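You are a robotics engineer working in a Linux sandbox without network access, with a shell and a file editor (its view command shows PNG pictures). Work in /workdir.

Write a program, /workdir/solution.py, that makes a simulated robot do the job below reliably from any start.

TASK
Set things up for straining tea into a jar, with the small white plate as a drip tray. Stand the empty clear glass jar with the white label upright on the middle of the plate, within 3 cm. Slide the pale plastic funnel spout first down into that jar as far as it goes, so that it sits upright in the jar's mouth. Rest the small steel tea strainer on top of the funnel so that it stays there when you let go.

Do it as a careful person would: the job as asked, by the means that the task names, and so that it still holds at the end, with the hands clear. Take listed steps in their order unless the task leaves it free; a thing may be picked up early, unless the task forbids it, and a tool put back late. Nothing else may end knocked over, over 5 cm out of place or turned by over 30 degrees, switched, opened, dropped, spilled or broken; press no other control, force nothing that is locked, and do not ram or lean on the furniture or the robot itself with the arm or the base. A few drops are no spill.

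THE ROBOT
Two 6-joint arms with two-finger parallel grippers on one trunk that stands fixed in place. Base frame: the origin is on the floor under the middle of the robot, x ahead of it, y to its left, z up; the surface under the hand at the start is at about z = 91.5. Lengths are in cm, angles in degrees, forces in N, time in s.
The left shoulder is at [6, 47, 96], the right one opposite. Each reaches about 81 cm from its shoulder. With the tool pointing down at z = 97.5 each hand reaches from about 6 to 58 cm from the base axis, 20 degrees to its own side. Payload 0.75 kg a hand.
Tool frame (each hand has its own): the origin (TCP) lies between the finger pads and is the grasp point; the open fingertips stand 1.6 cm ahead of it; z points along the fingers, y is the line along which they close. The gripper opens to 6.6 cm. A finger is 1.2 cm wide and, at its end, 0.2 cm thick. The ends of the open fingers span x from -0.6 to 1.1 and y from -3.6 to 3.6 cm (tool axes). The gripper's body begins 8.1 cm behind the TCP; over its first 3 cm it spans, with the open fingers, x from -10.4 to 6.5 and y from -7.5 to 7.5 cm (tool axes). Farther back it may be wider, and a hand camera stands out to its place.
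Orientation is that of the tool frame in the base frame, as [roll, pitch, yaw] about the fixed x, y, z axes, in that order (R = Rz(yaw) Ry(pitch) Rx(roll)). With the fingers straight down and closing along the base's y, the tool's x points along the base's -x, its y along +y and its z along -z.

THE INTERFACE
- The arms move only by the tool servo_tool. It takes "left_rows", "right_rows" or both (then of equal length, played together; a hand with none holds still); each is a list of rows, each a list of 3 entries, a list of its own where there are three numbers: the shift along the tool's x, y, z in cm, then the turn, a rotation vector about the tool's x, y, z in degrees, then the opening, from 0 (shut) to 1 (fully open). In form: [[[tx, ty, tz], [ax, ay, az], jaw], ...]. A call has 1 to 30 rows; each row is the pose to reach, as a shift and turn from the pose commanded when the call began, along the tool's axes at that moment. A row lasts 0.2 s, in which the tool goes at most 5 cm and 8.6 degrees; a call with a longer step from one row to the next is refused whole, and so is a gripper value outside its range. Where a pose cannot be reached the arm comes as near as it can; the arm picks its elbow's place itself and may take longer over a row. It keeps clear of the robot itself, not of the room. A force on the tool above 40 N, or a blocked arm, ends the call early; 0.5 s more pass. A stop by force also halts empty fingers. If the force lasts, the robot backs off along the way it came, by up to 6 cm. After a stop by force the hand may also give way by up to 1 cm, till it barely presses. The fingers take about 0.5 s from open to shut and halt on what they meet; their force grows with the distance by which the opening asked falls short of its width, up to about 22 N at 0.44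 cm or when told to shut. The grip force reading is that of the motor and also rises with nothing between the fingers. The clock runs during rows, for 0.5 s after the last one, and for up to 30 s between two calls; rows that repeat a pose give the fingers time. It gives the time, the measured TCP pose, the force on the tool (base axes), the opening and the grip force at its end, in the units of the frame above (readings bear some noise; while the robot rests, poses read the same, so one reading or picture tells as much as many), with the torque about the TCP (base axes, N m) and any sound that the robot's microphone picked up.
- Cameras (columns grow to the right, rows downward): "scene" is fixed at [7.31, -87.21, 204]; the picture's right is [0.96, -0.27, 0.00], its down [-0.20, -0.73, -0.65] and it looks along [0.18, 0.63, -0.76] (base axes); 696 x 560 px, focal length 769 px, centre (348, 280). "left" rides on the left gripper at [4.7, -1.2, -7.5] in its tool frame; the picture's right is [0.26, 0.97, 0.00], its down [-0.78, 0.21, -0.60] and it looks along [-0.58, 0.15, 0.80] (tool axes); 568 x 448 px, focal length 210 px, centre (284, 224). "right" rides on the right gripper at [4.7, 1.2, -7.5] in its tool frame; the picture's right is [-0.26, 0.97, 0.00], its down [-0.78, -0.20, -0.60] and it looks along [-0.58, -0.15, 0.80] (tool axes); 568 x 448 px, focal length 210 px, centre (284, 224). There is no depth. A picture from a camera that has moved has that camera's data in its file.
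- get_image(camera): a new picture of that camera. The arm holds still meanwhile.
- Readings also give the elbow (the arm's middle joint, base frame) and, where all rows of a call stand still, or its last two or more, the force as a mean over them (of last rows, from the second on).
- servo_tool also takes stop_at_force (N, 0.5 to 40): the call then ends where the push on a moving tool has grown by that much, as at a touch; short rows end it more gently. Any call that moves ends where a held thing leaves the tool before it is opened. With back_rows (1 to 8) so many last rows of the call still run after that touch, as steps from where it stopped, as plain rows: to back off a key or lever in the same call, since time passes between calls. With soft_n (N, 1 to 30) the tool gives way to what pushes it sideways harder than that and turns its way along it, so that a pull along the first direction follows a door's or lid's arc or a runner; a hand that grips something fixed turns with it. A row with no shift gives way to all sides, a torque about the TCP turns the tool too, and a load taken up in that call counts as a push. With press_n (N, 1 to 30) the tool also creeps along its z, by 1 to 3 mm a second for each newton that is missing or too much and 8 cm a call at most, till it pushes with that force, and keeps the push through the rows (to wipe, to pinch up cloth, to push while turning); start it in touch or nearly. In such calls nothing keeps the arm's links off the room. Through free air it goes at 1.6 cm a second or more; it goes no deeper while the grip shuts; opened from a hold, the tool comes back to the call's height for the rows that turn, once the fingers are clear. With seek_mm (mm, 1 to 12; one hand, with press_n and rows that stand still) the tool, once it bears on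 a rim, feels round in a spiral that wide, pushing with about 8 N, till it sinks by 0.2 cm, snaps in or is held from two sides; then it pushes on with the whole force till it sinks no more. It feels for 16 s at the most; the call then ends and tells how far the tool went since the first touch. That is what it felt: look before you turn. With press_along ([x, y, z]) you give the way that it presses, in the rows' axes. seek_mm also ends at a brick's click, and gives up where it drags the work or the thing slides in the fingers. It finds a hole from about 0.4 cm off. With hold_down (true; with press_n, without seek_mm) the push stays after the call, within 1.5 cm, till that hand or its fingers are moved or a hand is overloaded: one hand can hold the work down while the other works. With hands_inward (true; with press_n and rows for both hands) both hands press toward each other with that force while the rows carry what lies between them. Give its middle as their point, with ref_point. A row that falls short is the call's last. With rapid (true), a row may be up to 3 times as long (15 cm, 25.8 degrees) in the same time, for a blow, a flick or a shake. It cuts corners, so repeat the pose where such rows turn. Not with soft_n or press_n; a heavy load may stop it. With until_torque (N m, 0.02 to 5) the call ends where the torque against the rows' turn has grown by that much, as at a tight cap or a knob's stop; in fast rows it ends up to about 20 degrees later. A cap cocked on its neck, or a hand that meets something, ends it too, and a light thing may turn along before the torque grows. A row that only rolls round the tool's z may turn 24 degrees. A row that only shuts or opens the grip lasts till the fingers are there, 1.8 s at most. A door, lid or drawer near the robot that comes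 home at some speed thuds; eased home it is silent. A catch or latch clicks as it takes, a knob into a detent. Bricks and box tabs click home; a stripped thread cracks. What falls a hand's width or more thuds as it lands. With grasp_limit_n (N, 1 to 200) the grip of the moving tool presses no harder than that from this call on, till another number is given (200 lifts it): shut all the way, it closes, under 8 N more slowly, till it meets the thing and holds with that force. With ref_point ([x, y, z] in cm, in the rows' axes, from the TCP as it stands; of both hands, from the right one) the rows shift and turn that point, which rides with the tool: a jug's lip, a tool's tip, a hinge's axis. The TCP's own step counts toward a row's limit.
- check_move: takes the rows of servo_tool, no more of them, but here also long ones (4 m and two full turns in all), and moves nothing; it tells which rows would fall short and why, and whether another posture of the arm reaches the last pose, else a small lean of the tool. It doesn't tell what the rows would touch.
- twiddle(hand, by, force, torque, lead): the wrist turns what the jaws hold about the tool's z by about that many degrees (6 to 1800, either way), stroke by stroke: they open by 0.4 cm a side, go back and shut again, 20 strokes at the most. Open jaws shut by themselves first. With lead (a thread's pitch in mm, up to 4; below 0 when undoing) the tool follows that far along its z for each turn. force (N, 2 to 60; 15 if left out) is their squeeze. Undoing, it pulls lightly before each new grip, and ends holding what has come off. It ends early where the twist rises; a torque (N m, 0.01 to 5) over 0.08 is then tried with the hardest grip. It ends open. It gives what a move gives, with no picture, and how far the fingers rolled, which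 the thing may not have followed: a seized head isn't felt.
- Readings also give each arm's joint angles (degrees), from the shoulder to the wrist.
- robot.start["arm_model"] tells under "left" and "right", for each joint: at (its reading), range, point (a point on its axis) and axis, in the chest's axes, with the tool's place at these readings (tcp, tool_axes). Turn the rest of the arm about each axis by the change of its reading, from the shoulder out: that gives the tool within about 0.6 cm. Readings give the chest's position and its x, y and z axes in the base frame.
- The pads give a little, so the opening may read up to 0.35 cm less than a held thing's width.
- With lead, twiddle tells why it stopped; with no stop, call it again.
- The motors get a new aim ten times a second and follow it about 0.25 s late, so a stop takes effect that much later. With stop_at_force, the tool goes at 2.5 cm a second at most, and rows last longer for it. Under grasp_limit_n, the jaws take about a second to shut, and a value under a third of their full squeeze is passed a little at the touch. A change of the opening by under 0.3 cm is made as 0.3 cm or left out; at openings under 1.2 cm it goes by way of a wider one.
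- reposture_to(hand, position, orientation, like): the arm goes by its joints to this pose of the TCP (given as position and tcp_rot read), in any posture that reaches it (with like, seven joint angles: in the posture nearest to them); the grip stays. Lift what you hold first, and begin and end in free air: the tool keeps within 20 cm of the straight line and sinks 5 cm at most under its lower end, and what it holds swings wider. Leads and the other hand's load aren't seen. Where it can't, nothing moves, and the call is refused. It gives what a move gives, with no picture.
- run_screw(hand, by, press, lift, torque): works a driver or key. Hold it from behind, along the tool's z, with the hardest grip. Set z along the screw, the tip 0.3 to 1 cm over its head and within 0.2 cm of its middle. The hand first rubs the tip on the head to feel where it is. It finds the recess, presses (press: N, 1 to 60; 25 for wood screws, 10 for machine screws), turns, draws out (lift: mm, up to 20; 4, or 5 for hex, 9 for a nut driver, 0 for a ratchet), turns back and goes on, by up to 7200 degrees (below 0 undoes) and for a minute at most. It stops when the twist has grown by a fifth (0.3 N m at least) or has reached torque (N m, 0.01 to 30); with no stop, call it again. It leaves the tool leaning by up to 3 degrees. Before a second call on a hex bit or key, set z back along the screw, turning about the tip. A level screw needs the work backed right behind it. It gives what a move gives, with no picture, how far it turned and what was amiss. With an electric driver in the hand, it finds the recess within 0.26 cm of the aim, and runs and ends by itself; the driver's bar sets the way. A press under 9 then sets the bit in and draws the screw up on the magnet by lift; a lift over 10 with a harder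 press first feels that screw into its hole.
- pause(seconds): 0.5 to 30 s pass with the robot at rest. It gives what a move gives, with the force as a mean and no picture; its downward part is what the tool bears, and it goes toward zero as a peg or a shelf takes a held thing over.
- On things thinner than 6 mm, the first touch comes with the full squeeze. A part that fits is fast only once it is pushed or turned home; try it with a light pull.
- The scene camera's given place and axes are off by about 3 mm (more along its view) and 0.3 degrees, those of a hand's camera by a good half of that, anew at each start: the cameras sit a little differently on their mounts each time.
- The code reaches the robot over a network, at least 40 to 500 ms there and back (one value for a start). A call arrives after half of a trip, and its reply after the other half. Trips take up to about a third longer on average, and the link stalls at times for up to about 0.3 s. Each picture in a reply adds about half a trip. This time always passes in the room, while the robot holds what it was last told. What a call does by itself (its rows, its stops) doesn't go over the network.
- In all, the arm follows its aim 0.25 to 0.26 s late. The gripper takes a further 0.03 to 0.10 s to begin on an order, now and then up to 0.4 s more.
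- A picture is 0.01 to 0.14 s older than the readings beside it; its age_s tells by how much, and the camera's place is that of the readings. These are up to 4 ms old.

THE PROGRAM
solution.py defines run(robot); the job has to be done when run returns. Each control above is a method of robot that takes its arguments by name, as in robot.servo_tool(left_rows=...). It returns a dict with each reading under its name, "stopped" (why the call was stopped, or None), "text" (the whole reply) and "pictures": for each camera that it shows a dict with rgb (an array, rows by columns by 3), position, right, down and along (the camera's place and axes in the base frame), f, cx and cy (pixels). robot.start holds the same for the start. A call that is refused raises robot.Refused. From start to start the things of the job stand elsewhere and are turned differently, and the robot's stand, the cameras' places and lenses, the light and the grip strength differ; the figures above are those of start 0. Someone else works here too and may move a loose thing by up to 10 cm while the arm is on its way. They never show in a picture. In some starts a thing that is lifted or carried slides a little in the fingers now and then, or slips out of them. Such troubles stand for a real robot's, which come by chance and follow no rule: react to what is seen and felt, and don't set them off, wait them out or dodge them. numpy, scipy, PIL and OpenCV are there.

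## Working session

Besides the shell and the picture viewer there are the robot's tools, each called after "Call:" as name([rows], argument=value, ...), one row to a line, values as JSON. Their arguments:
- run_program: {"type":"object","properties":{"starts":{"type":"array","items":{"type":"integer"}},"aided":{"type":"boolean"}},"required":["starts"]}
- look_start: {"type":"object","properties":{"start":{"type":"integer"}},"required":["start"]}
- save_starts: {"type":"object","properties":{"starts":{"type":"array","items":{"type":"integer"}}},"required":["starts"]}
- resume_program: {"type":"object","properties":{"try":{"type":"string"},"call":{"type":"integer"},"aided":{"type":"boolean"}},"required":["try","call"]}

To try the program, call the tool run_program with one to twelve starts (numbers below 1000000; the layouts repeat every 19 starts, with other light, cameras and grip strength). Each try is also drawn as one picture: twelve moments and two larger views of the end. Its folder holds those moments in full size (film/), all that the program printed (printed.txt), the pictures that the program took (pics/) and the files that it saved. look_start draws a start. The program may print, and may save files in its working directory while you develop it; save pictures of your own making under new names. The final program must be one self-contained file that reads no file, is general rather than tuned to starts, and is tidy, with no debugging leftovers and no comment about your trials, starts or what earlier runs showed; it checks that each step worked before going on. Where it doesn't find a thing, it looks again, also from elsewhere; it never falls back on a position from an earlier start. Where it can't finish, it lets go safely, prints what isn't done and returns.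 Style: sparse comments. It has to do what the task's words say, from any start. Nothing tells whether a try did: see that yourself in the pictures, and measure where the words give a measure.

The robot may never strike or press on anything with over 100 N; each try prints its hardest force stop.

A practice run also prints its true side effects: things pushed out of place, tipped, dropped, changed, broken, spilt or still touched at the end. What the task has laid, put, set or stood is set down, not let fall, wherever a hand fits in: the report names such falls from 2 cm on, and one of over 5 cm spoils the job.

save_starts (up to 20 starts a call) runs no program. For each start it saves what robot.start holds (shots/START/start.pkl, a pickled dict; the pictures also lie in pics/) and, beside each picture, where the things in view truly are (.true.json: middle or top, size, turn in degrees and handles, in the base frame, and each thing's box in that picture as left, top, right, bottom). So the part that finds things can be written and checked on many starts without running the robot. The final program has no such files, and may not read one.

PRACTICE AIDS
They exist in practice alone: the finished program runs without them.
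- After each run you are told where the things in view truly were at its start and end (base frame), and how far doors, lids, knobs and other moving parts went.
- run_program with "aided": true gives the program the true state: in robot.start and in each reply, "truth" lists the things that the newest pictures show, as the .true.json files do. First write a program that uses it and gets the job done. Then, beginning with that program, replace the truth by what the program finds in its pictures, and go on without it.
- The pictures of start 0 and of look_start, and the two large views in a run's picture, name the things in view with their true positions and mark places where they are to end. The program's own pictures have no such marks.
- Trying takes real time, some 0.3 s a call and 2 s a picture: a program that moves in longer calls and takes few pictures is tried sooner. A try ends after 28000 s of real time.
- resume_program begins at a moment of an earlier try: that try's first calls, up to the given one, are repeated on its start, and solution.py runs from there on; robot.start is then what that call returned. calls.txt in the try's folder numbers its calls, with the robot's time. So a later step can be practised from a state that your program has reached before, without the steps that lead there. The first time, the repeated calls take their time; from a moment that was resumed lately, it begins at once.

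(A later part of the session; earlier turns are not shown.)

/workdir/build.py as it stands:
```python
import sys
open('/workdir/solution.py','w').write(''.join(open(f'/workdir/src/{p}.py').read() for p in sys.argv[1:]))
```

Call:
run_program(starts=[1000,1001,2400,2601,3303,3604,4605], aided=true)

```text
start 1000: the program ran to its end; ended at 419 s after 188 calls; force stops 0; side effects: none; picture: runs/017_start1000/film.png
truly, at the start (base frame, cm): glass jar middle [40.4, 19.7, 96.7], turned 175.0 degrees; side plate middle [36.0, 0.0, 92.0], turned -90.0 degrees; funnel middle [41.0, -18.0, 99.0], turned -90.0 degrees; glass jar top [40.4, 19.7, 91.4], turned 175.0 degrees; tea strainer middle [31.0, 22.0, 93.4], turned -90.0 degrees; scouring sponge middle [48.0, 31.0, 92.4]; tomato middle [55.4, 27.4, 95.4], turned 110.0 degrees; blender plug middle [51.2, 5.7, 92.7], turned -58.0 degrees; tomato middle [66.0, 20.2, 112.2], turned 9.0 degrees; tomato middle [65.7, 14.0, 112.0], turned 61.0 degrees; apricot middle [54.3, 31.6, 94.9], turned -90.0 degrees; lime middle [59.6, 21.2, 96.0], turned -89.0 degrees; tumbler middle [41.0, -18.0, 95.6], turned -90.0 degrees; tomato middle [57.0, 35.8, 95.5], turned 160.0 degrees; tomato middle [68.5, 26.7, 112.1], turned -40.0 degrees; courgette middle [63.1, 13.2, 95.0], turned -90.0 degrees
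truly, at the end (base frame, cm): glass jar middle [35.8, -0.2, 97.3], turned 170.0 degrees; side plate middle [36.0, 0.0, 92.0], turned -90.0 degrees; funnel middle [35.9, 0.0, 99.6], turned -98.0 degrees; glass jar top [35.8, -0.2, 92.0], turned 170.0 degrees; tea strainer middle [34.0, 3.4, 106.6], turned -61.0 degrees; rear left ring knob middle [26.4, -59.6, 81.2], turned to 0.0 degrees (shut 0.0, open 180.0); rear right ring knob middle [26.4, -66.8, 81.2], turned to 0.0 degrees (shut 0.0, open 180.0); front right ring knob middle [26.4, -52.4, 81.2], turned to 0.0 degrees (shut 0.0, open 180.0); oven heat knob middle [26.4, -74.0, 81.2], turned to 0.0 degrees (shut 0.0, open 220.0); front left ring knob middle [26.4, -45.2, 81.2], turned to 0.0 degrees (shut 0.0, open 180.0); oven lamp knob middle [26.4, -81.2, 81.2], turned to 0.0 degrees (shut 0.0, open 60.0); teapot lid middle [52.8, 71.6, 92.5], turned -80.0 degrees
truly, parts that move: cutlery drawer slides from 0 (shut) to 370 (open) mm: 0 at the start, 0 to 0 on the way, 0 at the end; front left ring knob turns from 0 (shut) to 180 (open) degrees: 0 at the start, 0 to 0 on the way, 0 at the end; front right ring knob turns from 0 (shut) to 180 (open) degrees: 0 at the start, 0 to 0 on the way, 0 at the end; utensil drawer slides from 0 (shut) to 370 (open) mm: 0 at the start, 0 to 0 on the way, 0 at the end; blender button slides from 0 (shut) to 2 (open) mm: -0 at the start, -0 to -0 on the way, -0 at the end; rear left ring knob turns from 0 (shut) to 180 (open) degrees: 0 at the start, 0 to 0 on the way, 0 at the end; rear right ring knob turns from 0 (shut) to 180 (open) degrees: 0 at the start, 0 to 0 on the way, 0 at the end; oven heat knob turns from 0 (shut) to 220 (open) degrees: 0 at the start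, 0 to 0 on the way, 0 at the end
tilts [0, 0, 3, 15]

start 1001: the program ran to its end; ended at 358 s after 140 calls; force stops 0; side effects: glass jar tipped; picture: runs/017_start1001/film.png
truly, at the start (base frame, cm): glass jar middle [47.1, 19.5, 96.7], turned -91.0 degrees; side plate middle [41.0, 0.0, 92.0], turned -90.0 degrees; funnel middle [46.0, -18.0, 99.0], turned -90.0 degrees; glass jar top [47.1, 19.5, 91.4], turned -91.0 degrees; tea strainer middle [36.0, 26.9, 93.4], turned 76.0 degrees; front left ring knob middle [31.4, -45.2, 81.2], turned to 0.0 degrees (shut 0.0, open 180.0); front right ring knob middle [31.4, -52.4, 81.2], turned to 0.0 degrees (shut 0.0, open 180.0); rear left ring knob middle [31.4, -59.6, 81.2], turned to 0.0 degrees (shut 0.0, open 180.0); scouring sponge middle [53.0, 31.0, 92.4]; blender plug middle [56.2, 5.7, 92.7], turned -58.0 degrees; tomato middle [60.4, 27.4, 95.4], turned 110.0 degrees; tumbler middle [46.0, -18.0, 95.6], turned -90.0 degrees; apricot middle [59.3, 31.6, 94.9], turned -90.0 degrees; rear right ring knob middle [31.4, -66.8, 81.2], turned to 0.0 degrees (shut 0.0, open 180.0); lime middle [64.6, 21.2, 96.0], turned -89.0 degrees; tomato middle [71.0, 20.2, 112.2], turned 9.0 degrees
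truly, at the end (base frame, cm): glass jar middle [41.6, -8.1, 96.9], turned -94.0 degrees; side plate middle [41.0, 0.0, 92.0], turned -90.0 degrees; funnel middle [45.9, -19.2, 98.9], turned -106.0 degrees; glass jar top [40.8, -3.0, 95.6], turned -94.0 degrees; tea strainer middle [36.0, 26.9, 93.4], turned 76.0 degrees; rear left ring knob middle [31.4, -59.6, 81.2], turned to 0.0 degrees (shut 0.0, open 180.0); rear right ring knob middle [31.4, -66.8, 81.2], turned to 0.0 degrees (shut 0.0, open 180.0); front right ring knob middle [31.4, -52.4, 81.2], turned to 0.0 degrees (shut 0.0, open 180.0); oven heat knob middle [31.4, -74.0, 81.2], turned to 0.0 degrees (shut 0.0, open 220.0); front left ring knob middle [31.4, -45.2, 81.2], turned to 0.0 degrees (shut 0.0, open 180.0); oven lamp knob middle [31.4, -81.2, 81.2], turned to 0.0 degrees (shut 0.0, open 60.0)
truly, parts that move: front left ring knob turns from 0 (shut) to 180 (open) degrees: 0 at the start, 0 to 0 on the way, 0 at the end; front right ring knob turns from 0 (shut) to 180 (open) degrees: 0 at the start, 0 to 0 on the way, 0 at the end; rear left ring knob turns from 0 (shut) to 180 (open) degrees: 0 at the start, 0 to 0 on the way, 0 at the end; rear right ring knob turns from 0 (shut) to 180 (open) degrees: 0 at the start, 0 to 0 on the way, 0 at the end; oven heat knob turns from 0 (shut) to 220 (open) degrees: 0 at the start, 0 to 0 on the way, 0 at the end; oven lamp knob turns from 0 (shut) to 60 (open) degrees: 0 at the start, 0 to 0 on the way, 0 at the end; utensil drawer slides from 0 (shut) to 370 (open) mm: 0 at the start, 0 to 0 on the way, 0 at the end; blender button slides from 0 (shut) to 2 (open) mm: -0 at the start, -0 to -0 on the way, -0 at the end
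Trying again: the right arm fell short.
Trying again: the jar is out of reach.
Trying again: the jar is out of reach.
Trying again: the jar is out of reach.
Stopping: the jar is out of reach.
Not done: the jar does not stand on the middle of the plate.
Not done: the funnel does not sit upright in the jar.
Not done: the strainer does not rest on the upright funnel.
tilts [0, 76, 15, 0]

start 2400: the program ran to its end; ended at 330 s after 143 calls; force stops 0; side effects: none; picture: runs/017_start2400/film.png
truly, at the start (base frame, cm): glass jar middle [45.3, 7.4, 96.7], turned 174.0 degrees; side plate middle [41.0, -10.0, 92.0], turned -90.0 degrees; funnel middle [46.0, -28.0, 99.0], turned -90.0 degrees; tea strainer middle [33.5, 17.6, 93.4], turned -93.0 degrees; tumbler middle [46.0, -28.0, 95.6], turned -90.0 degrees; salt lid middle [62.8, -21.2, 104.8], turned -142.0 degrees; blender plug middle [56.2, -4.3, 92.7], turned -58.0 degrees; teapot lid middle [57.8, 61.6, 92.5], turned -80.0 degrees; salt canister middle [62.8, -21.2, 98.1], turned -142.0 degrees; scouring sponge middle [53.0, 21.0, 92.4]
truly, at the end (base frame, cm): glass jar middle [41.0, -9.6, 97.3], turned 179.0 degrees; side plate middle [41.0, -10.0, 92.0], turned -90.0 degrees; funnel middle [41.1, -9.6, 99.6], turned -85.0 degrees; glass jar top [41.0, -9.6, 92.0], turned 179.0 degrees; tea strainer middle [40.3, -5.7, 106.6], turned -79.0 degrees; front left ring knob middle [31.4, -55.2, 81.2], turned to 0.0 degrees (shut 0.0, open 180.0); front right ring knob middle [31.4, -62.4, 81.2], turned to 0.0 degrees (shut 0.0, open 180.0); rear left ring knob middle [31.4, -69.6, 81.2], turned to 0.0 degrees (shut 0.0, open 180.0); rear right ring knob middle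 [31.4, -76.8, 81.2], turned to 0.0 degrees (shut 0.0, open 180.0); oven heat knob middle [31.4, -84.0, 81.2], turned to 0.0 degrees (shut 0.0, open 220.0); tumbler middle [46.0, -28.0, 95.6], turned -90.0 degrees
truly, parts that move: front right ring knob turns from 0 (shut) to 180 (open) degrees: 0 at the start, 0 to 0 on the way, 0 at the end; front left ring knob turns from 0 (shut) to 180 (open) degrees: 0 at the start, 0 to 0 on the way, 0 at the end; rear left ring knob turns from 0 (shut) to 180 (open) degrees: 0 at the start, 0 to 0 on the way, 0 at the end; rear right ring knob turns from 0 (shut) to 180 (open) degrees: 0 at the start, 0 to 0 on the way, 0 at the end; oven heat knob turns from 0 (shut) to 220 (open) degrees: 0 at the start, 0 to 0 on the way, 0 at the end; oven lamp knob turns from 0 (shut) to 60 (open) degrees: 0 at the start, 0 to 0 on the way, 0 at the end; utensil drawer slides from 0 (shut) to 370 (open) mm: 0 at the start, 0 to 0 on the way, 0 at the end; blender button slides from 0 (shut) to 2 (open) mm: -0 at the start, -0 to -0 on the way, -0 at the end
Trying again: the jar slipped.
tilts [0, 0, 1, 14]

start 2601: the program ran to its end; ended at 313 s after 142 calls; force stops 0; side effects: none; picture: runs/017_start2601/film.png
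truly, at the start (base frame, cm): glass jar middle [52.0, 17.1, 96.7], turned -96.0 degrees; side plate middle [46.0, 0.0, 92.0], turned -90.0 degrees; funnel middle [51.0, -18.0, 99.0], turned -90.0 degrees; glass jar top [52.0, 17.1, 91.4], turned -96.0 degrees; tea strainer middle [40.3, 27.4, 93.4], turned -99.0 degrees; front left ring knob middle [36.4, -45.2, 81.2], turned to 0.0 degrees (shut 0.0, open 180.0); front right ring knob middle [36.4, -52.4, 81.2], turned to 0.0 degrees (shut 0.0, open 180.0); rear left ring knob middle [36.4, -59.6, 81.2], turned to 0.0 degrees (shut 0.0, open 180.0); rear right ring knob middle [36.4, -66.8, 81.2], turned to 0.0 degrees (shut 0.0, open 180.0); tumbler middle [51.0, -18.0, 95.6], turned -90.0 degrees; oven heat knob middle [36.4, -74.0, 81.2], turned to 0.0 degrees (shut 0.0, open 220.0)
truly, at the end (base frame, cm): glass jar middle [45.8, 0.1, 97.3], turned -122.0 degrees; side plate middle [46.0, 0.0, 92.0], turned -90.0 degrees; funnel middle [46.1, -0.2, 99.6], turned -88.0 degrees; glass jar top [45.8, 0.1, 92.0], turned -122.0 degrees; tea strainer middle [43.9, 4.2, 106.2], turned -69.0 degrees; rear left ring knob middle [36.4, -59.6, 81.2], turned to 0.0 degrees (shut 0.0, open 180.0); rear right ring knob middle [36.4, -66.8, 81.2], turned to 0.0 degrees (shut 0.0, open 180.0); front right ring knob middle [36.4, -52.4, 81.2], turned to 0.0 degrees (shut 0.0, open 180.0); oven heat knob middle [36.4, -74.0, 81.2], turned to 0.0 degrees (shut 0.0, open 220.0); front left ring knob middle [36.4, -45.2, 81.2], turned to 0.0 degrees (shut 0.0, open 180.0); oven lamp knob middle [36.4, -81.2, 81.2], turned to 0.0 degrees (shut 0.0, open 60.0)
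truly, parts that move: front left ring knob turns from 0 (shut) to 180 (open) degrees: 0 at the start, 0 to 0 on the way, 0 at the end; front right ring knob turns from 0 (shut) to 180 (open) degrees: 0 at the start, 0 to 0 on the way, 0 at the end; rear left ring knob turns from 0 (shut) to 180 (open) degrees: 0 at the start, 0 to 0 on the way, 0 at the end; rear right ring knob turns from 0 (shut) to 180 (open) degrees: 0 at the start, 0 to 0 on the way, 0 at the end; oven heat knob turns from 0 (shut) to 220 (open) degrees: 0 at the start, 0 to 0 on the way, 0 at the end; oven lamp knob turns from 0 (shut) to 60 (open) degrees: 0 at the start, 0 to 0 on the way, 0 at the end; utensil drawer slides from 0 (shut) to 370 (open) mm: 0 at the start, 0 to 0 on the way, 0 at the end; blender button slides from 0 (shut) to 2 (open) mm: -0 at the start, -0 to -0 on the way, -0 at the end
Trying again: the jar slipped.
tilts [0, 0, 5, 10]

start 3303: the program ran to its end; ended at 513 s after 208 calls; force stops 0; side effects: none; picture: runs/017_start3303/film.png
truly, at the start (base frame, cm): glass jar middle [41.4, 21.4, 96.7], turned 15.0 degrees; side plate middle [36.0, 5.0, 92.0], turned -90.0 degrees; funnel middle [41.0, -13.0, 99.0], turned -90.0 degrees; glass jar top [41.4, 21.4, 91.4], turned 15.0 degrees; tea strainer middle [29.2, 28.3, 93.4], turned 100.0 degrees; blender plug middle [51.2, 10.7, 92.7], turned -58.0 degrees; front right ring knob middle [26.4, -47.4, 81.2], turned to 0.0 degrees (shut 0.0, open 180.0); front left ring knob middle [26.4, -40.2, 81.2], turned to 0.0 degrees (shut 0.0, open 180.0); rear left ring knob middle [26.4, -54.6, 81.2], turned to 0.0 degrees (shut 0.0, open 180.0); scouring sponge middle [48.0, 36.0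, 92.4]; tomato middle [65.7, 19.0, 112.0], turned 61.0 degrees; tomato middle [55.4, 32.4, 95.4], turned 110.0 degrees; tomato middle [66.0, 25.2, 112.2], turned 9.0 degrees; lime middle [59.6, 26.2, 96.0], turned -89.0 degrees; cooling rack middle [62.8, -59.7, 95.7], turned -90.0 degrees; apricot middle [54.3, 36.6, 94.9], turned -90.0 degrees
truly, at the end (base frame, cm): glass jar middle [35.9, 5.1, 97.3], turned 20.0 degrees; side plate middle [36.0, 5.0, 92.0], turned -90.0 degrees; funnel middle [35.8, 4.7, 99.6], turned -91.0 degrees; glass jar top [35.9, 5.1, 92.0], turned 20.0 degrees; tea strainer middle [31.9, 5.9, 106.5], turned -12.0 degrees; rear right ring knob middle [26.4, -61.8, 81.2], turned to 0.0 degrees (shut 0.0, open 180.0); rear left ring knob middle [26.4, -54.6, 81.2], turned to 0.0 degrees (shut 0.0, open 180.0); oven heat knob middle [26.4, -69.0, 81.2], turned to 0.0 degrees (shut 0.0, open 220.0); front right ring knob middle [26.4, -47.4, 81.2], turned to 0.0 degrees (shut 0.0, open 180.0); oven lamp knob middle [26.4, -76.2, 81.2], turned to 0.0 degrees (shut 0.0, open 60.0); front left ring knob middle [26.4, -40.2, 81.2], turned to 0.0 degrees (shut 0.0, open 180.0); scouring sponge middle [48.0, 36.0, 92.4]; cutlery drawer middle [46.1, 50.2, 77.5], slid to 0.0 (shut 0.0, open 37.0)
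truly, parts that move: front right ring knob turns from 0 (shut) to 180 (open) degrees: 0 at the start, 0 to 0 on the way, 0 at the end; front left ring knob turns from 0 (shut) to 180 (open) degrees: 0 at the start, 0 to 0 on the way, 0 at the end; rear left ring knob turns from 0 (shut) to 180 (open) degrees: 0 at the start, 0 to 0 on the way, 0 at the end; cutlery drawer slides from 0 (shut) to 370 (open) mm: 0 at the start, 0 to 0 on the way, 0 at the end; utensil drawer slides from 0 (shut) to 370 (open) mm: 0 at the start, 0 to 0 on the way, 0 at the end; blender button slides from 0 (shut) to 2 (open) mm: -0 at the start, -0 to -0 on the way, -0 at the end; rear right ring knob turns from 0 (shut) to 180 (open) degrees: 0 at the start, 0 to 0 on the way, 0 at the end; oven heat knob turns from 0 (shut) to 220 (open) degrees: 0 at the start, 0 to 0 on the way, 0 at the end
Trying again: the funnel slipped.
Trying again: the funnel needs a new grip.
Trying again: the funnel needs a new grip.
tilts [0, 0, 3, 14]

start 3604: the program ran to its end; ended at 647 s after 255 calls; force stops 0; side effects: funnel tipped; glass jar tipped; picture: runs/017_start3604/film.png
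truly, at the start (base frame, cm): glass jar middle [47.1, 19.5, 96.7], turned -91.0 degrees; side plate middle [41.0, 0.0, 92.0], turned -90.0 degrees; funnel middle [46.0, -18.0, 99.0], turned -90.0 degrees; glass jar top [47.1, 19.5, 91.4], turned -91.0 degrees; tea strainer middle [36.0, 26.9, 93.4], turned 76.0 degrees; front left ring knob middle [31.4, -45.2, 81.2], turned to 0.0 degrees (shut 0.0, open 180.0); front right ring knob middle [31.4, -52.4, 81.2], turned to 0.0 degrees (shut 0.0, open 180.0); rear left ring knob middle [31.4, -59.6, 81.2], turned to 0.0 degrees (shut 0.0, open 180.0); scouring sponge middle [53.0, 31.0, 92.4]; blender plug middle [56.2, 5.7, 92.7], turned -58.0 degrees; tomato middle [60.4, 27.4, 95.4], turned 110.0 degrees; tumbler middle [46.0, -18.0, 95.6], turned -90.0 degrees; apricot middle [59.3, 31.6, 94.9], turned -90.0 degrees; rear right ring knob middle [31.4, -66.8, 81.2], turned to 0.0 degrees (shut 0.0, open 180.0); lime middle [64.6, 21.2, 96.0], turned -89.0 degrees; tomato middle [70.7, 14.0, 112.0], turned 61.0 degrees
truly, at the end (base frame, cm): glass jar middle [40.6, -4.7, 96.2], turned -91.0 degrees; side plate middle [41.0, 0.0, 92.0], turned -90.0 degrees; funnel middle [36.0, -7.9, 94.4], turned -63.0 degrees; glass jar top [44.9, -1.6, 95.8], turned -91.0 degrees; tea strainer middle [36.0, 26.9, 93.4], turned 76.0 degrees; rear left ring knob middle [31.4, -59.6, 81.2], turned to 0.0 degrees (shut 0.0, open 180.0); front right ring knob middle [31.4, -52.4, 81.2], turned to 0.0 degrees (shut 0.0, open 180.0); rear right ring knob middle [31.4, -66.8, 81.2], turned to 0.0 degrees (shut 0.0, open 180.0); front left ring knob middle [31.4, -45.2, 81.2], turned to 0.0 degrees (shut 0.0, open 180.0);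 oven heat knob middle [31.4, -74.0, 81.2], turned to 0.0 degrees (shut 0.0, open 220.0); oven lamp knob middle [31.4, -81.2, 81.2], turned to 0.0 degrees (shut 0.0, open 60.0); teapot lid middle [57.8, 71.6, 92.5], turned -80.0 degrees
truly, parts that move: front left ring knob turns from 0 (shut) to 180 (open) degrees: 0 at the start, 0 to 0 on the way, 0 at the end; front right ring knob turns from 0 (shut) to 180 (open) degrees: 0 at the start, 0 to 0 on the way, 0 at the end; rear left ring knob turns from 0 (shut) to 180 (open) degrees: 0 at the start, 0 to 0 on the way, 0 at the end; rear right ring knob turns from 0 (shut) to 180 (open) degrees: 0 at the start, 0 to 0 on the way, 0 at the end; oven heat knob turns from 0 (shut) to 220 (open) degrees: 0 at the start, 0 to 0 on the way, 0 at the end; oven lamp knob turns from 0 (shut) to 60 (open) degrees: 0 at the start, 0 to 0 on the way, 0 at the end; utensil drawer slides from 0 (shut) to 370 (open) mm: 0 at the start, 0 to 0 on the way, 0 at the end; blender button slides from 0 (shut) to 2 (open) mm: -0 at the start, -0 to -0 on the way, -0 at the end
Trying again: the funnel slipped.
Trying again: the right arm fell short.
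Trying again: the funnel is not where it was.
Trying again: the jar is not where it was.
Trying again: the jar is out of reach.
Trying again: the jar is out of reach.
Trying again: the jar is out of reach.
Stopping: the jar is out of reach.
Not done: the jar does not stand on the middle of the plate.
Not done: the funnel does not sit upright in the jar.
Not done: the strainer does not rest on the upright funnel.
tilts [0, 86, 79, 0]

start 4605: the program ran to its end; ended at 378 s after 164 calls; force stops 0; side effects: tea strainer on the floor; tea strainer was dropped, not set down; picture: runs/017_start4605/film.png
truly, at the start (base frame, cm): glass jar middle [46.8, 22.7, 96.7], turned 43.0 degrees; side plate middle [41.0, 5.0, 92.0], turned -90.0 degrees; funnel middle [46.0, -13.0, 99.0], turned -90.0 degrees; glass jar top [46.8, 22.7, 91.4], turned 43.0 degrees; tea strainer middle [36.0, 27.0, 93.4], turned -90.0 degrees; front right ring knob middle [31.4, -47.4, 81.2], turned to 0.0 degrees (shut 0.0, open 180.0); front left ring knob middle [31.4, -40.2, 81.2], turned to 0.0 degrees (shut 0.0, open 180.0); rear left ring knob middle [31.4, -54.6, 81.2], turned to 0.0 degrees (shut 0.0, open 180.0); rear right ring knob middle [31.4, -61.8, 81.2], turned to 0.0 degrees (shut 0.0, open 180.0); blender plug middle [56.2, 10.7, 92.7], turned -58.0 degrees; scouring sponge middle [53.0, 36.0, 92.4]; oven heat knob middle [31.4, -69.0, 81.2], turned to 0.0 degrees (shut 0.0, open 220.0); tomato middle [60.4, 32.4, 95.4], turned 110.0 degrees; tomato middle [70.7, 19.0, 112.0], turned 61.0 degrees; apricot middle [59.3, 36.6, 94.9], turned -90.0 degrees; cooling rack middle [67.8, -59.7, 95.7], turned -90.0 degrees
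truly, at the end (base frame, cm): glass jar middle [40.8, 5.2, 97.3], turned 65.0 degrees; side plate middle [41.0, 5.0, 92.0], turned -90.0 degrees; funnel middle [41.2, 4.1, 99.8], turned -103.0 degrees; glass jar top [40.8, 5.2, 92.0], turned 65.0 degrees; tea strainer middle [33.9, -0.2, 2.4], turned 120.0 degrees; rear right ring knob middle [31.4, -61.8, 81.2], turned to 0.0 degrees (shut 0.0, open 180.0); rear left ring knob middle [31.4, -54.6, 81.2], turned to 0.0 degrees (shut 0.0, open 180.0); oven heat knob middle [31.4, -69.0, 81.2], turned to 0.0 degrees (shut 0.0, open 220.0); front right ring knob middle [31.4, -47.4, 81.2], turned to 0.0 degrees (shut 0.0, open 180.0); oven lamp knob middle [31.4, -76.2, 81.2], turned to 0.0 degrees (shut 0.0, open 60.0)
truly, parts that move: front right ring knob turns from 0 (shut) to 180 (open) degrees: 0 at the start, 0 to 0 on the way, 0 at the end; front left ring knob turns from 0 (shut) to 180 (open) degrees: 0 at the start, 0 to 0 on the way, 0 at the end; rear left ring knob turns from 0 (shut) to 180 (open) degrees: 0 at the start, 0 to 0 on the way, 0 at the end; rear right ring knob turns from 0 (shut) to 180 (open) degrees: 0 at the start, 0 to 0 on the way, 0 at the end; oven heat knob turns from 0 (shut) to 220 (open) degrees: 0 at the start, 0 to 0 on the way, 0 at the end; oven lamp knob turns from 0 (shut) to 60 (open) degrees: 0 at the start, 0 to 0 on the way, 0 at the end; utensil drawer slides from 0 (shut) to 370 (open) mm: 0 at the start, 0 to 0 on the way, 0 at the end; blender button slides from 0 (shut) to 2 (open) mm: -0 at the start, -0 to -0 on the way, -0 at the end
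Trying again: the jar slipped.
Trying again: the strainer slipped.
Trying again: the funnel is out of reach.
Trying again: the funnel is out of reach.
Trying again: the funnel is out of reach.
Stopping: the funnel is out of reach.
Not done: the funnel does not sit upright in the jar.
Not done: the strainer does not rest on the upright funnel.
tilts [0, 0, 11, 3]
```

```bash
cd /workdir; wc -l src/*.py; cat mk.sh; ls runs | tail -30
```

```text
   80 src/a_geom.py
  145 src/b_arm.py
  150 src/c_view.py
  144 src/d_shape.py
  156 src/e_things.py
  424 src/f_job.py
  139 src/x_aided.py
  173 src/x_aided2.py
   31 src/x_collect.py
   27 src/x_drop.py
   33 src/x_head.py
   28 src/x_jt.py
   58 src/x_log.py
   29 src/x_rec.py
 1617 total
#!/bin/bash
# mk.sh dev|drop|final
cd /workdir
P="a_geom b_arm c_view d_shape e_things f_job"
case $1 in final) ;; dev) P="$P x_rec x_log";; drop) P="$P x_rec x_log x_drop";; esac
python3 build.py $P
python3 -c "import solution"; wc -l solution.py
013_start6
013_start7
013_start8
013_start9
014_start10
014_start12
014_start15
014_start3
014_start4
014_start7
015_start16
015_start17
015_start18
015_start20
015_start21
015_start29
016_start22
016_start23
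016_start24
016_start25
016_start26
016_start27
016_start35
017_start1000
017_start1001
017_start2400
017_start2601
017_start3303
017_start3604
017_start4605
```

```bash
cd /workdir; cat src/a_geom.py src/b_arm.py
```

```text
from contextlib import suppress
from itertools import product

import cv2
import numpy as np
from scipy.optimize import least_squares
from scipy.spatial.transform import Rotation

UP = np.array([0.0, 0.0, 1.0])


def unit(v):
    return np.asarray(v, float) / np.linalg.norm(v)


def turn(vec):
    return cv2.Rodrigues(np.radians(np.asarray(vec, float)))[0]


def turn_of(rot):
    return Rotation.from_matrix(rot).as_rotvec(degrees=True)


def heading(deg):
    return np.array([np.cos(np.radians(deg)), np.sin(np.radians(deg)), 0.0])


def bearing(v):
    return np.degrees(np.arctan2(v[1], v[0]))


def wrap(deg, period=360):
    return (deg + period / 2) % period - period / 2


def swing(a, b):
    """Smallest rotation vector that takes direction a to b."""
    axis = np.cross(a, b)
    size = np.linalg.norm(axis)
    return axis / max(size, 1e-9) * np.degrees(np.arctan2(size, np.dot(a, b)))


def pose(place=(0, 0, 0), rot=np.eye(3)):
    out = np.eye(4)
    out[:3, :3], out[:3, 3] = rot, place
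    return out


def inverse(frame):
    return pose(-frame[:3, :3].T @ frame[:3, 3], frame[:3, :3].T)


def apply(frame, points):
    return np.asarray(points, float) @ frame[:3, :3].T + frame[:3, 3]


def shifted(frame, by):
    return pose(frame[:3, 3] + by, frame[:3, :3])


def backed(tool, by):
    return shifted(tool, -by * tool[:3, 2])


def tilt(frame):
    return np.linalg.norm(swing(frame[:3, 2], UP))


def apart(frame, other):
    """Distance between two poses, seen from above."""
    return np.linalg.norm((frame - other)[:2, 3])


def alike(frame, other, within):
    return np.abs((frame - other) * [15, 15, 15, 1]).max() < within


def tool_rot(towards, lean=0.0, spin=0.0):
    """Fingers down, then leaning towards a bearing, then spun about themselves."""
    return turn([0, 0, towards]) @ turn([0, 180 - lean, 0]) @ turn([0, 0, spin])


class Arm:
    """One arm. Poses are true ones: the error of its readings, found by its camera, is allowed for."""

    FRICTION_LAG = np.array([0.15, 0.75, 0.55, 0.1, 0.25, 0.1])
    ERROR = np.array([3, 3, 3, 0.6, 0.6, 0.6])
    BODY = [(0, 0, -11.5, 4), (0, 0, -17, 4), (0, 5, -10.5, 2.8), (0, -5, -10.5, 2.8), (5, 0, -10, 3), (-5, 0, -11.5, 3), (-10, 0, -12, 3.2)]

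    def __init__(self, robot, side):
        self.robot, self.side = robot, side
        model = robot.start["arm_model"][side]
        points = np.array(model["point"])
        self.shoulder = points[1] + robot.start["chest position"]
        self.upper = np.linalg.norm(points[3] - points[1])
        self.fore = np.linalg.norm(points[5] - points[3])
        self.hand = np.linalg.norm(model["tcp"] - points[5])
        self.jaw, self.error, self.lag, self.checked = 1.0, np.zeros(6), np.zeros(6), np.eye(4)
        self.take(robot.start)

    def take(self, reply):
        rot = Rotation.from_euler("xyz", reply[self.side + "_tcp_rot"], degrees=True)
        self.read = pose(reply[self.side + "_position"], rot.as_matrix())
        self.base, self.reply = self.read, reply
        self.sense(reply)

    def sense(self, reply):
        self.opening = reply[self.side + "_opening"]

    @property
    def tool(self):
        return nudged(self.read, self.error, self.read[:3, 3])

    @property
    def doubt(self):
        """How far the error may have changed since the camera last found it."""
        step = inverse(self.checked) @ self.read
        return self.ERROR * min(1, 0.15 + np.linalg.norm(step[:3, 3]) / 40 + np.linalg.norm(turn_of(step[:3, :3])) / 130)

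    def as_read(self, tool):
        return nudged(tool, -self.error, tool[:3, 3])

    def to_wrist(self, tool):
        return tool[:3, 3] - self.hand * tool[:3, 2] - self.shoulder

    def joints(self, tool):
        to_wrist = self.to_wrist(tool)
        span = min(np.linalg.norm(to_wrist), self.upper + self.fore - 0.01)
        rise = np.degrees(np.arctan2(np.hypot(*to_wrist[:2]), to_wrist[2]))
        upper = rise - np.degrees(np.arccos((span ** 2 + self.upper ** 2 - self.fore ** 2) / (2 * span * self.upper)))
        fore = rise + np.degrees(np.arccos((span ** 2 + self.fore ** 2 - self.upper ** 2) / (2 * span * self.fore)))
        local = turn([0, -fore, 0]) @ turn([0, 0, -bearing(to_wrist)]) @ tool[:3, :3]
        bend = np.degrees(np.arccos(np.clip(local[2, 2], -1, 1)))
        return np.array([bearing(to_wrist), upper, fore - upper, bearing(local[:, 2]), bend, bearing(local[2] * [-1, 1, 0])])

    def links(self, joints):
        """The elbow's and the wrist's place, and the tool's pose."""
        rot = turn(UP * joints[0]) @ turn([0, joints[1], 0])
        elbow = self.shoulder + self.upper * rot[:, 2]
        rot = rot @ turn([0, joints[2], 0])
        wrist = elbow + self.fore * rot[:, 2]
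        rot = rot @ turn(UP * joints[3]) @ turn([0, joints[4], 0]) @ turn(UP * joints[5])
        return elbow, wrist, pose(wrist + self.hand * rot[:, 2], rot)

    def balls(self, tool):
        """Balls that fill the hand at this pose, the fingertips first: place and radius."""
        half = 3.3 * self.jaw
        fingers = [(0, side * (half + out), z, radius) for out, z, radius in ((0.1, 1.1, 0.5), (0.9, -1.7, 1.2), (2, -5.5, 2.4)) for side in (1, -1)]
        local = np.array(fingers + self.BODY)
        return np.c_[apply(tool, local[:, :3]), local[:, 3]]

    def bulk(self):
        """Balls that fill the whole arm as it stands."""
        elbow, wrist, _ = self.links(self.joints(self.read))
        along = np.vstack([np.linspace(self.shoulder, elbow, 8), np.linspace(elbow, wrist, 8)])
        return np.vstack([self.balls(self.tool), np.c_[along, np.full(len(along), 4.0)]])

    def slack(self, tool):
        """How far a pose is from the nearest limit, roughly in cm; below zero it is out of reach."""
        tool = self.as_read(tool)
        _, _, elbow, roll, bend, spin = self.joints(tool)
        spare = self.upper + self.fore - 0.8 - np.linalg.norm(self.to_wrist(tool))
        return min(spare, min(135 - elbow, 124 - bend, bend - 18, 171 - abs(spin), 120 - abs(roll)) / 4)

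    def short_of(self, tool, back):
        """A pose behind this one, leaning towards the shoulder as far as the wrist needs."""
        axis = heading(bearing(self.to_wrist(tool)) - 90)
        options = [backed(pose(tool[:3, 3], turn(axis * lean) @ tool[:3, :3]), back) for lean in range(0, 30, 3)]
        return max(options, key=lambda option: min(self.slack(option), 1.2))

    def between(self, start, goal, speed):
        """Poses along a straight line, turning about the vertical the way that the wrist allows."""
        change = goal[:3, :3] @ start[:3, :3].T
        tip = swing(change.T @ UP, UP)
        yaw = turn_of(change @ turn(tip).T)[2]
        shift = goal[:3, 3] - start[:3, 3]
        options = []
        for angle in (yaw, yaw - np.copysign(360, yaw)):
            count = int(max(np.linalg.norm(shift) / speed, (abs(angle) + np.linalg.norm(tip)) / min(3 * speed, 6))) + 1
            path = [pose(start[:3, 3] + shift * t, turn(UP * angle * t) @ turn(tip * t) @ start[:3, :3])
                    for t in np.arange(1, count + 1) / count]
            jump = np.abs(np.diff([self.joints(self.as_read(p))[5] for p in [start] + path])).max()
            if jump < 90:
                return path
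            options.append((jump, path))
        return min(options, key=lambda option: option[0])[1]

    def play(self, path, touching=False, **options):
        """Follows the poses, leading each joint by what friction holds it back."""
        begin = last = self.joints(self.base)
        base, lag, aims = self.base, self.lag, []
        for tool in self.between(nudged(base, self.error, base[:3, 3]), path[0], 4.6) + path[1:]:
            tool = self.as_read(tool)
            now = self.joints(tool)
            lag = np.clip(lag + np.clip(3 * wrap(now - last), -0.8, 0.8), -self.FRICTION_LAG, self.FRICTION_LAG)
            aims.append(self.links(now + lag - self.lag)[2] @ inverse(self.links(now)[2]) @ tool)
            last = now
        for first in range(0, len(aims), 30):
            steps = [inverse(base) @ aim for aim in aims[first:first + 30]]
            rows = [[s[:3, 3].tolist(), turn_of(s[:3, :3]).tolist(), float(self.jaw)] for s in steps]
            self.take(self.robot.servo_tool(**{self.side + "_rows": rows}, **options))
            if self.reply["stopped"] or "out of reach" in self.reply["text"]:
                self.lag = np.zeros(6)
                return False
            base = base @ steps[-1]
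        if touching:
            self.base = tool
        end = self.joints(self.base)
        stuck = np.abs(wrap(end - begin)) < 0.3
        self.lag = np.clip(lag + stuck * wrap(last - end), -self.FRICTION_LAG, self.FRICTION_LAG)
        return True

    def go(self, *goals, speed=3.0, within=None, **options):
        path, last = [], self.tool
        for goal in goals:
            path += self.between(last, goal, speed)
            last = goal
        done, before = self.play(path + [last], **options), np.inf
        while done and within and within < (miss := np.linalg.norm((self.tool - last)[:3, 3])) < 0.8 * before:
            done, before = self.play(self.between(self.tool, last, min(speed, 1.0)) + [last], **options), miss
        return done

    def grip(self, jaw, **options):
        self.jaw = jaw
        return self.play([self.tool] * 3, **options)
```

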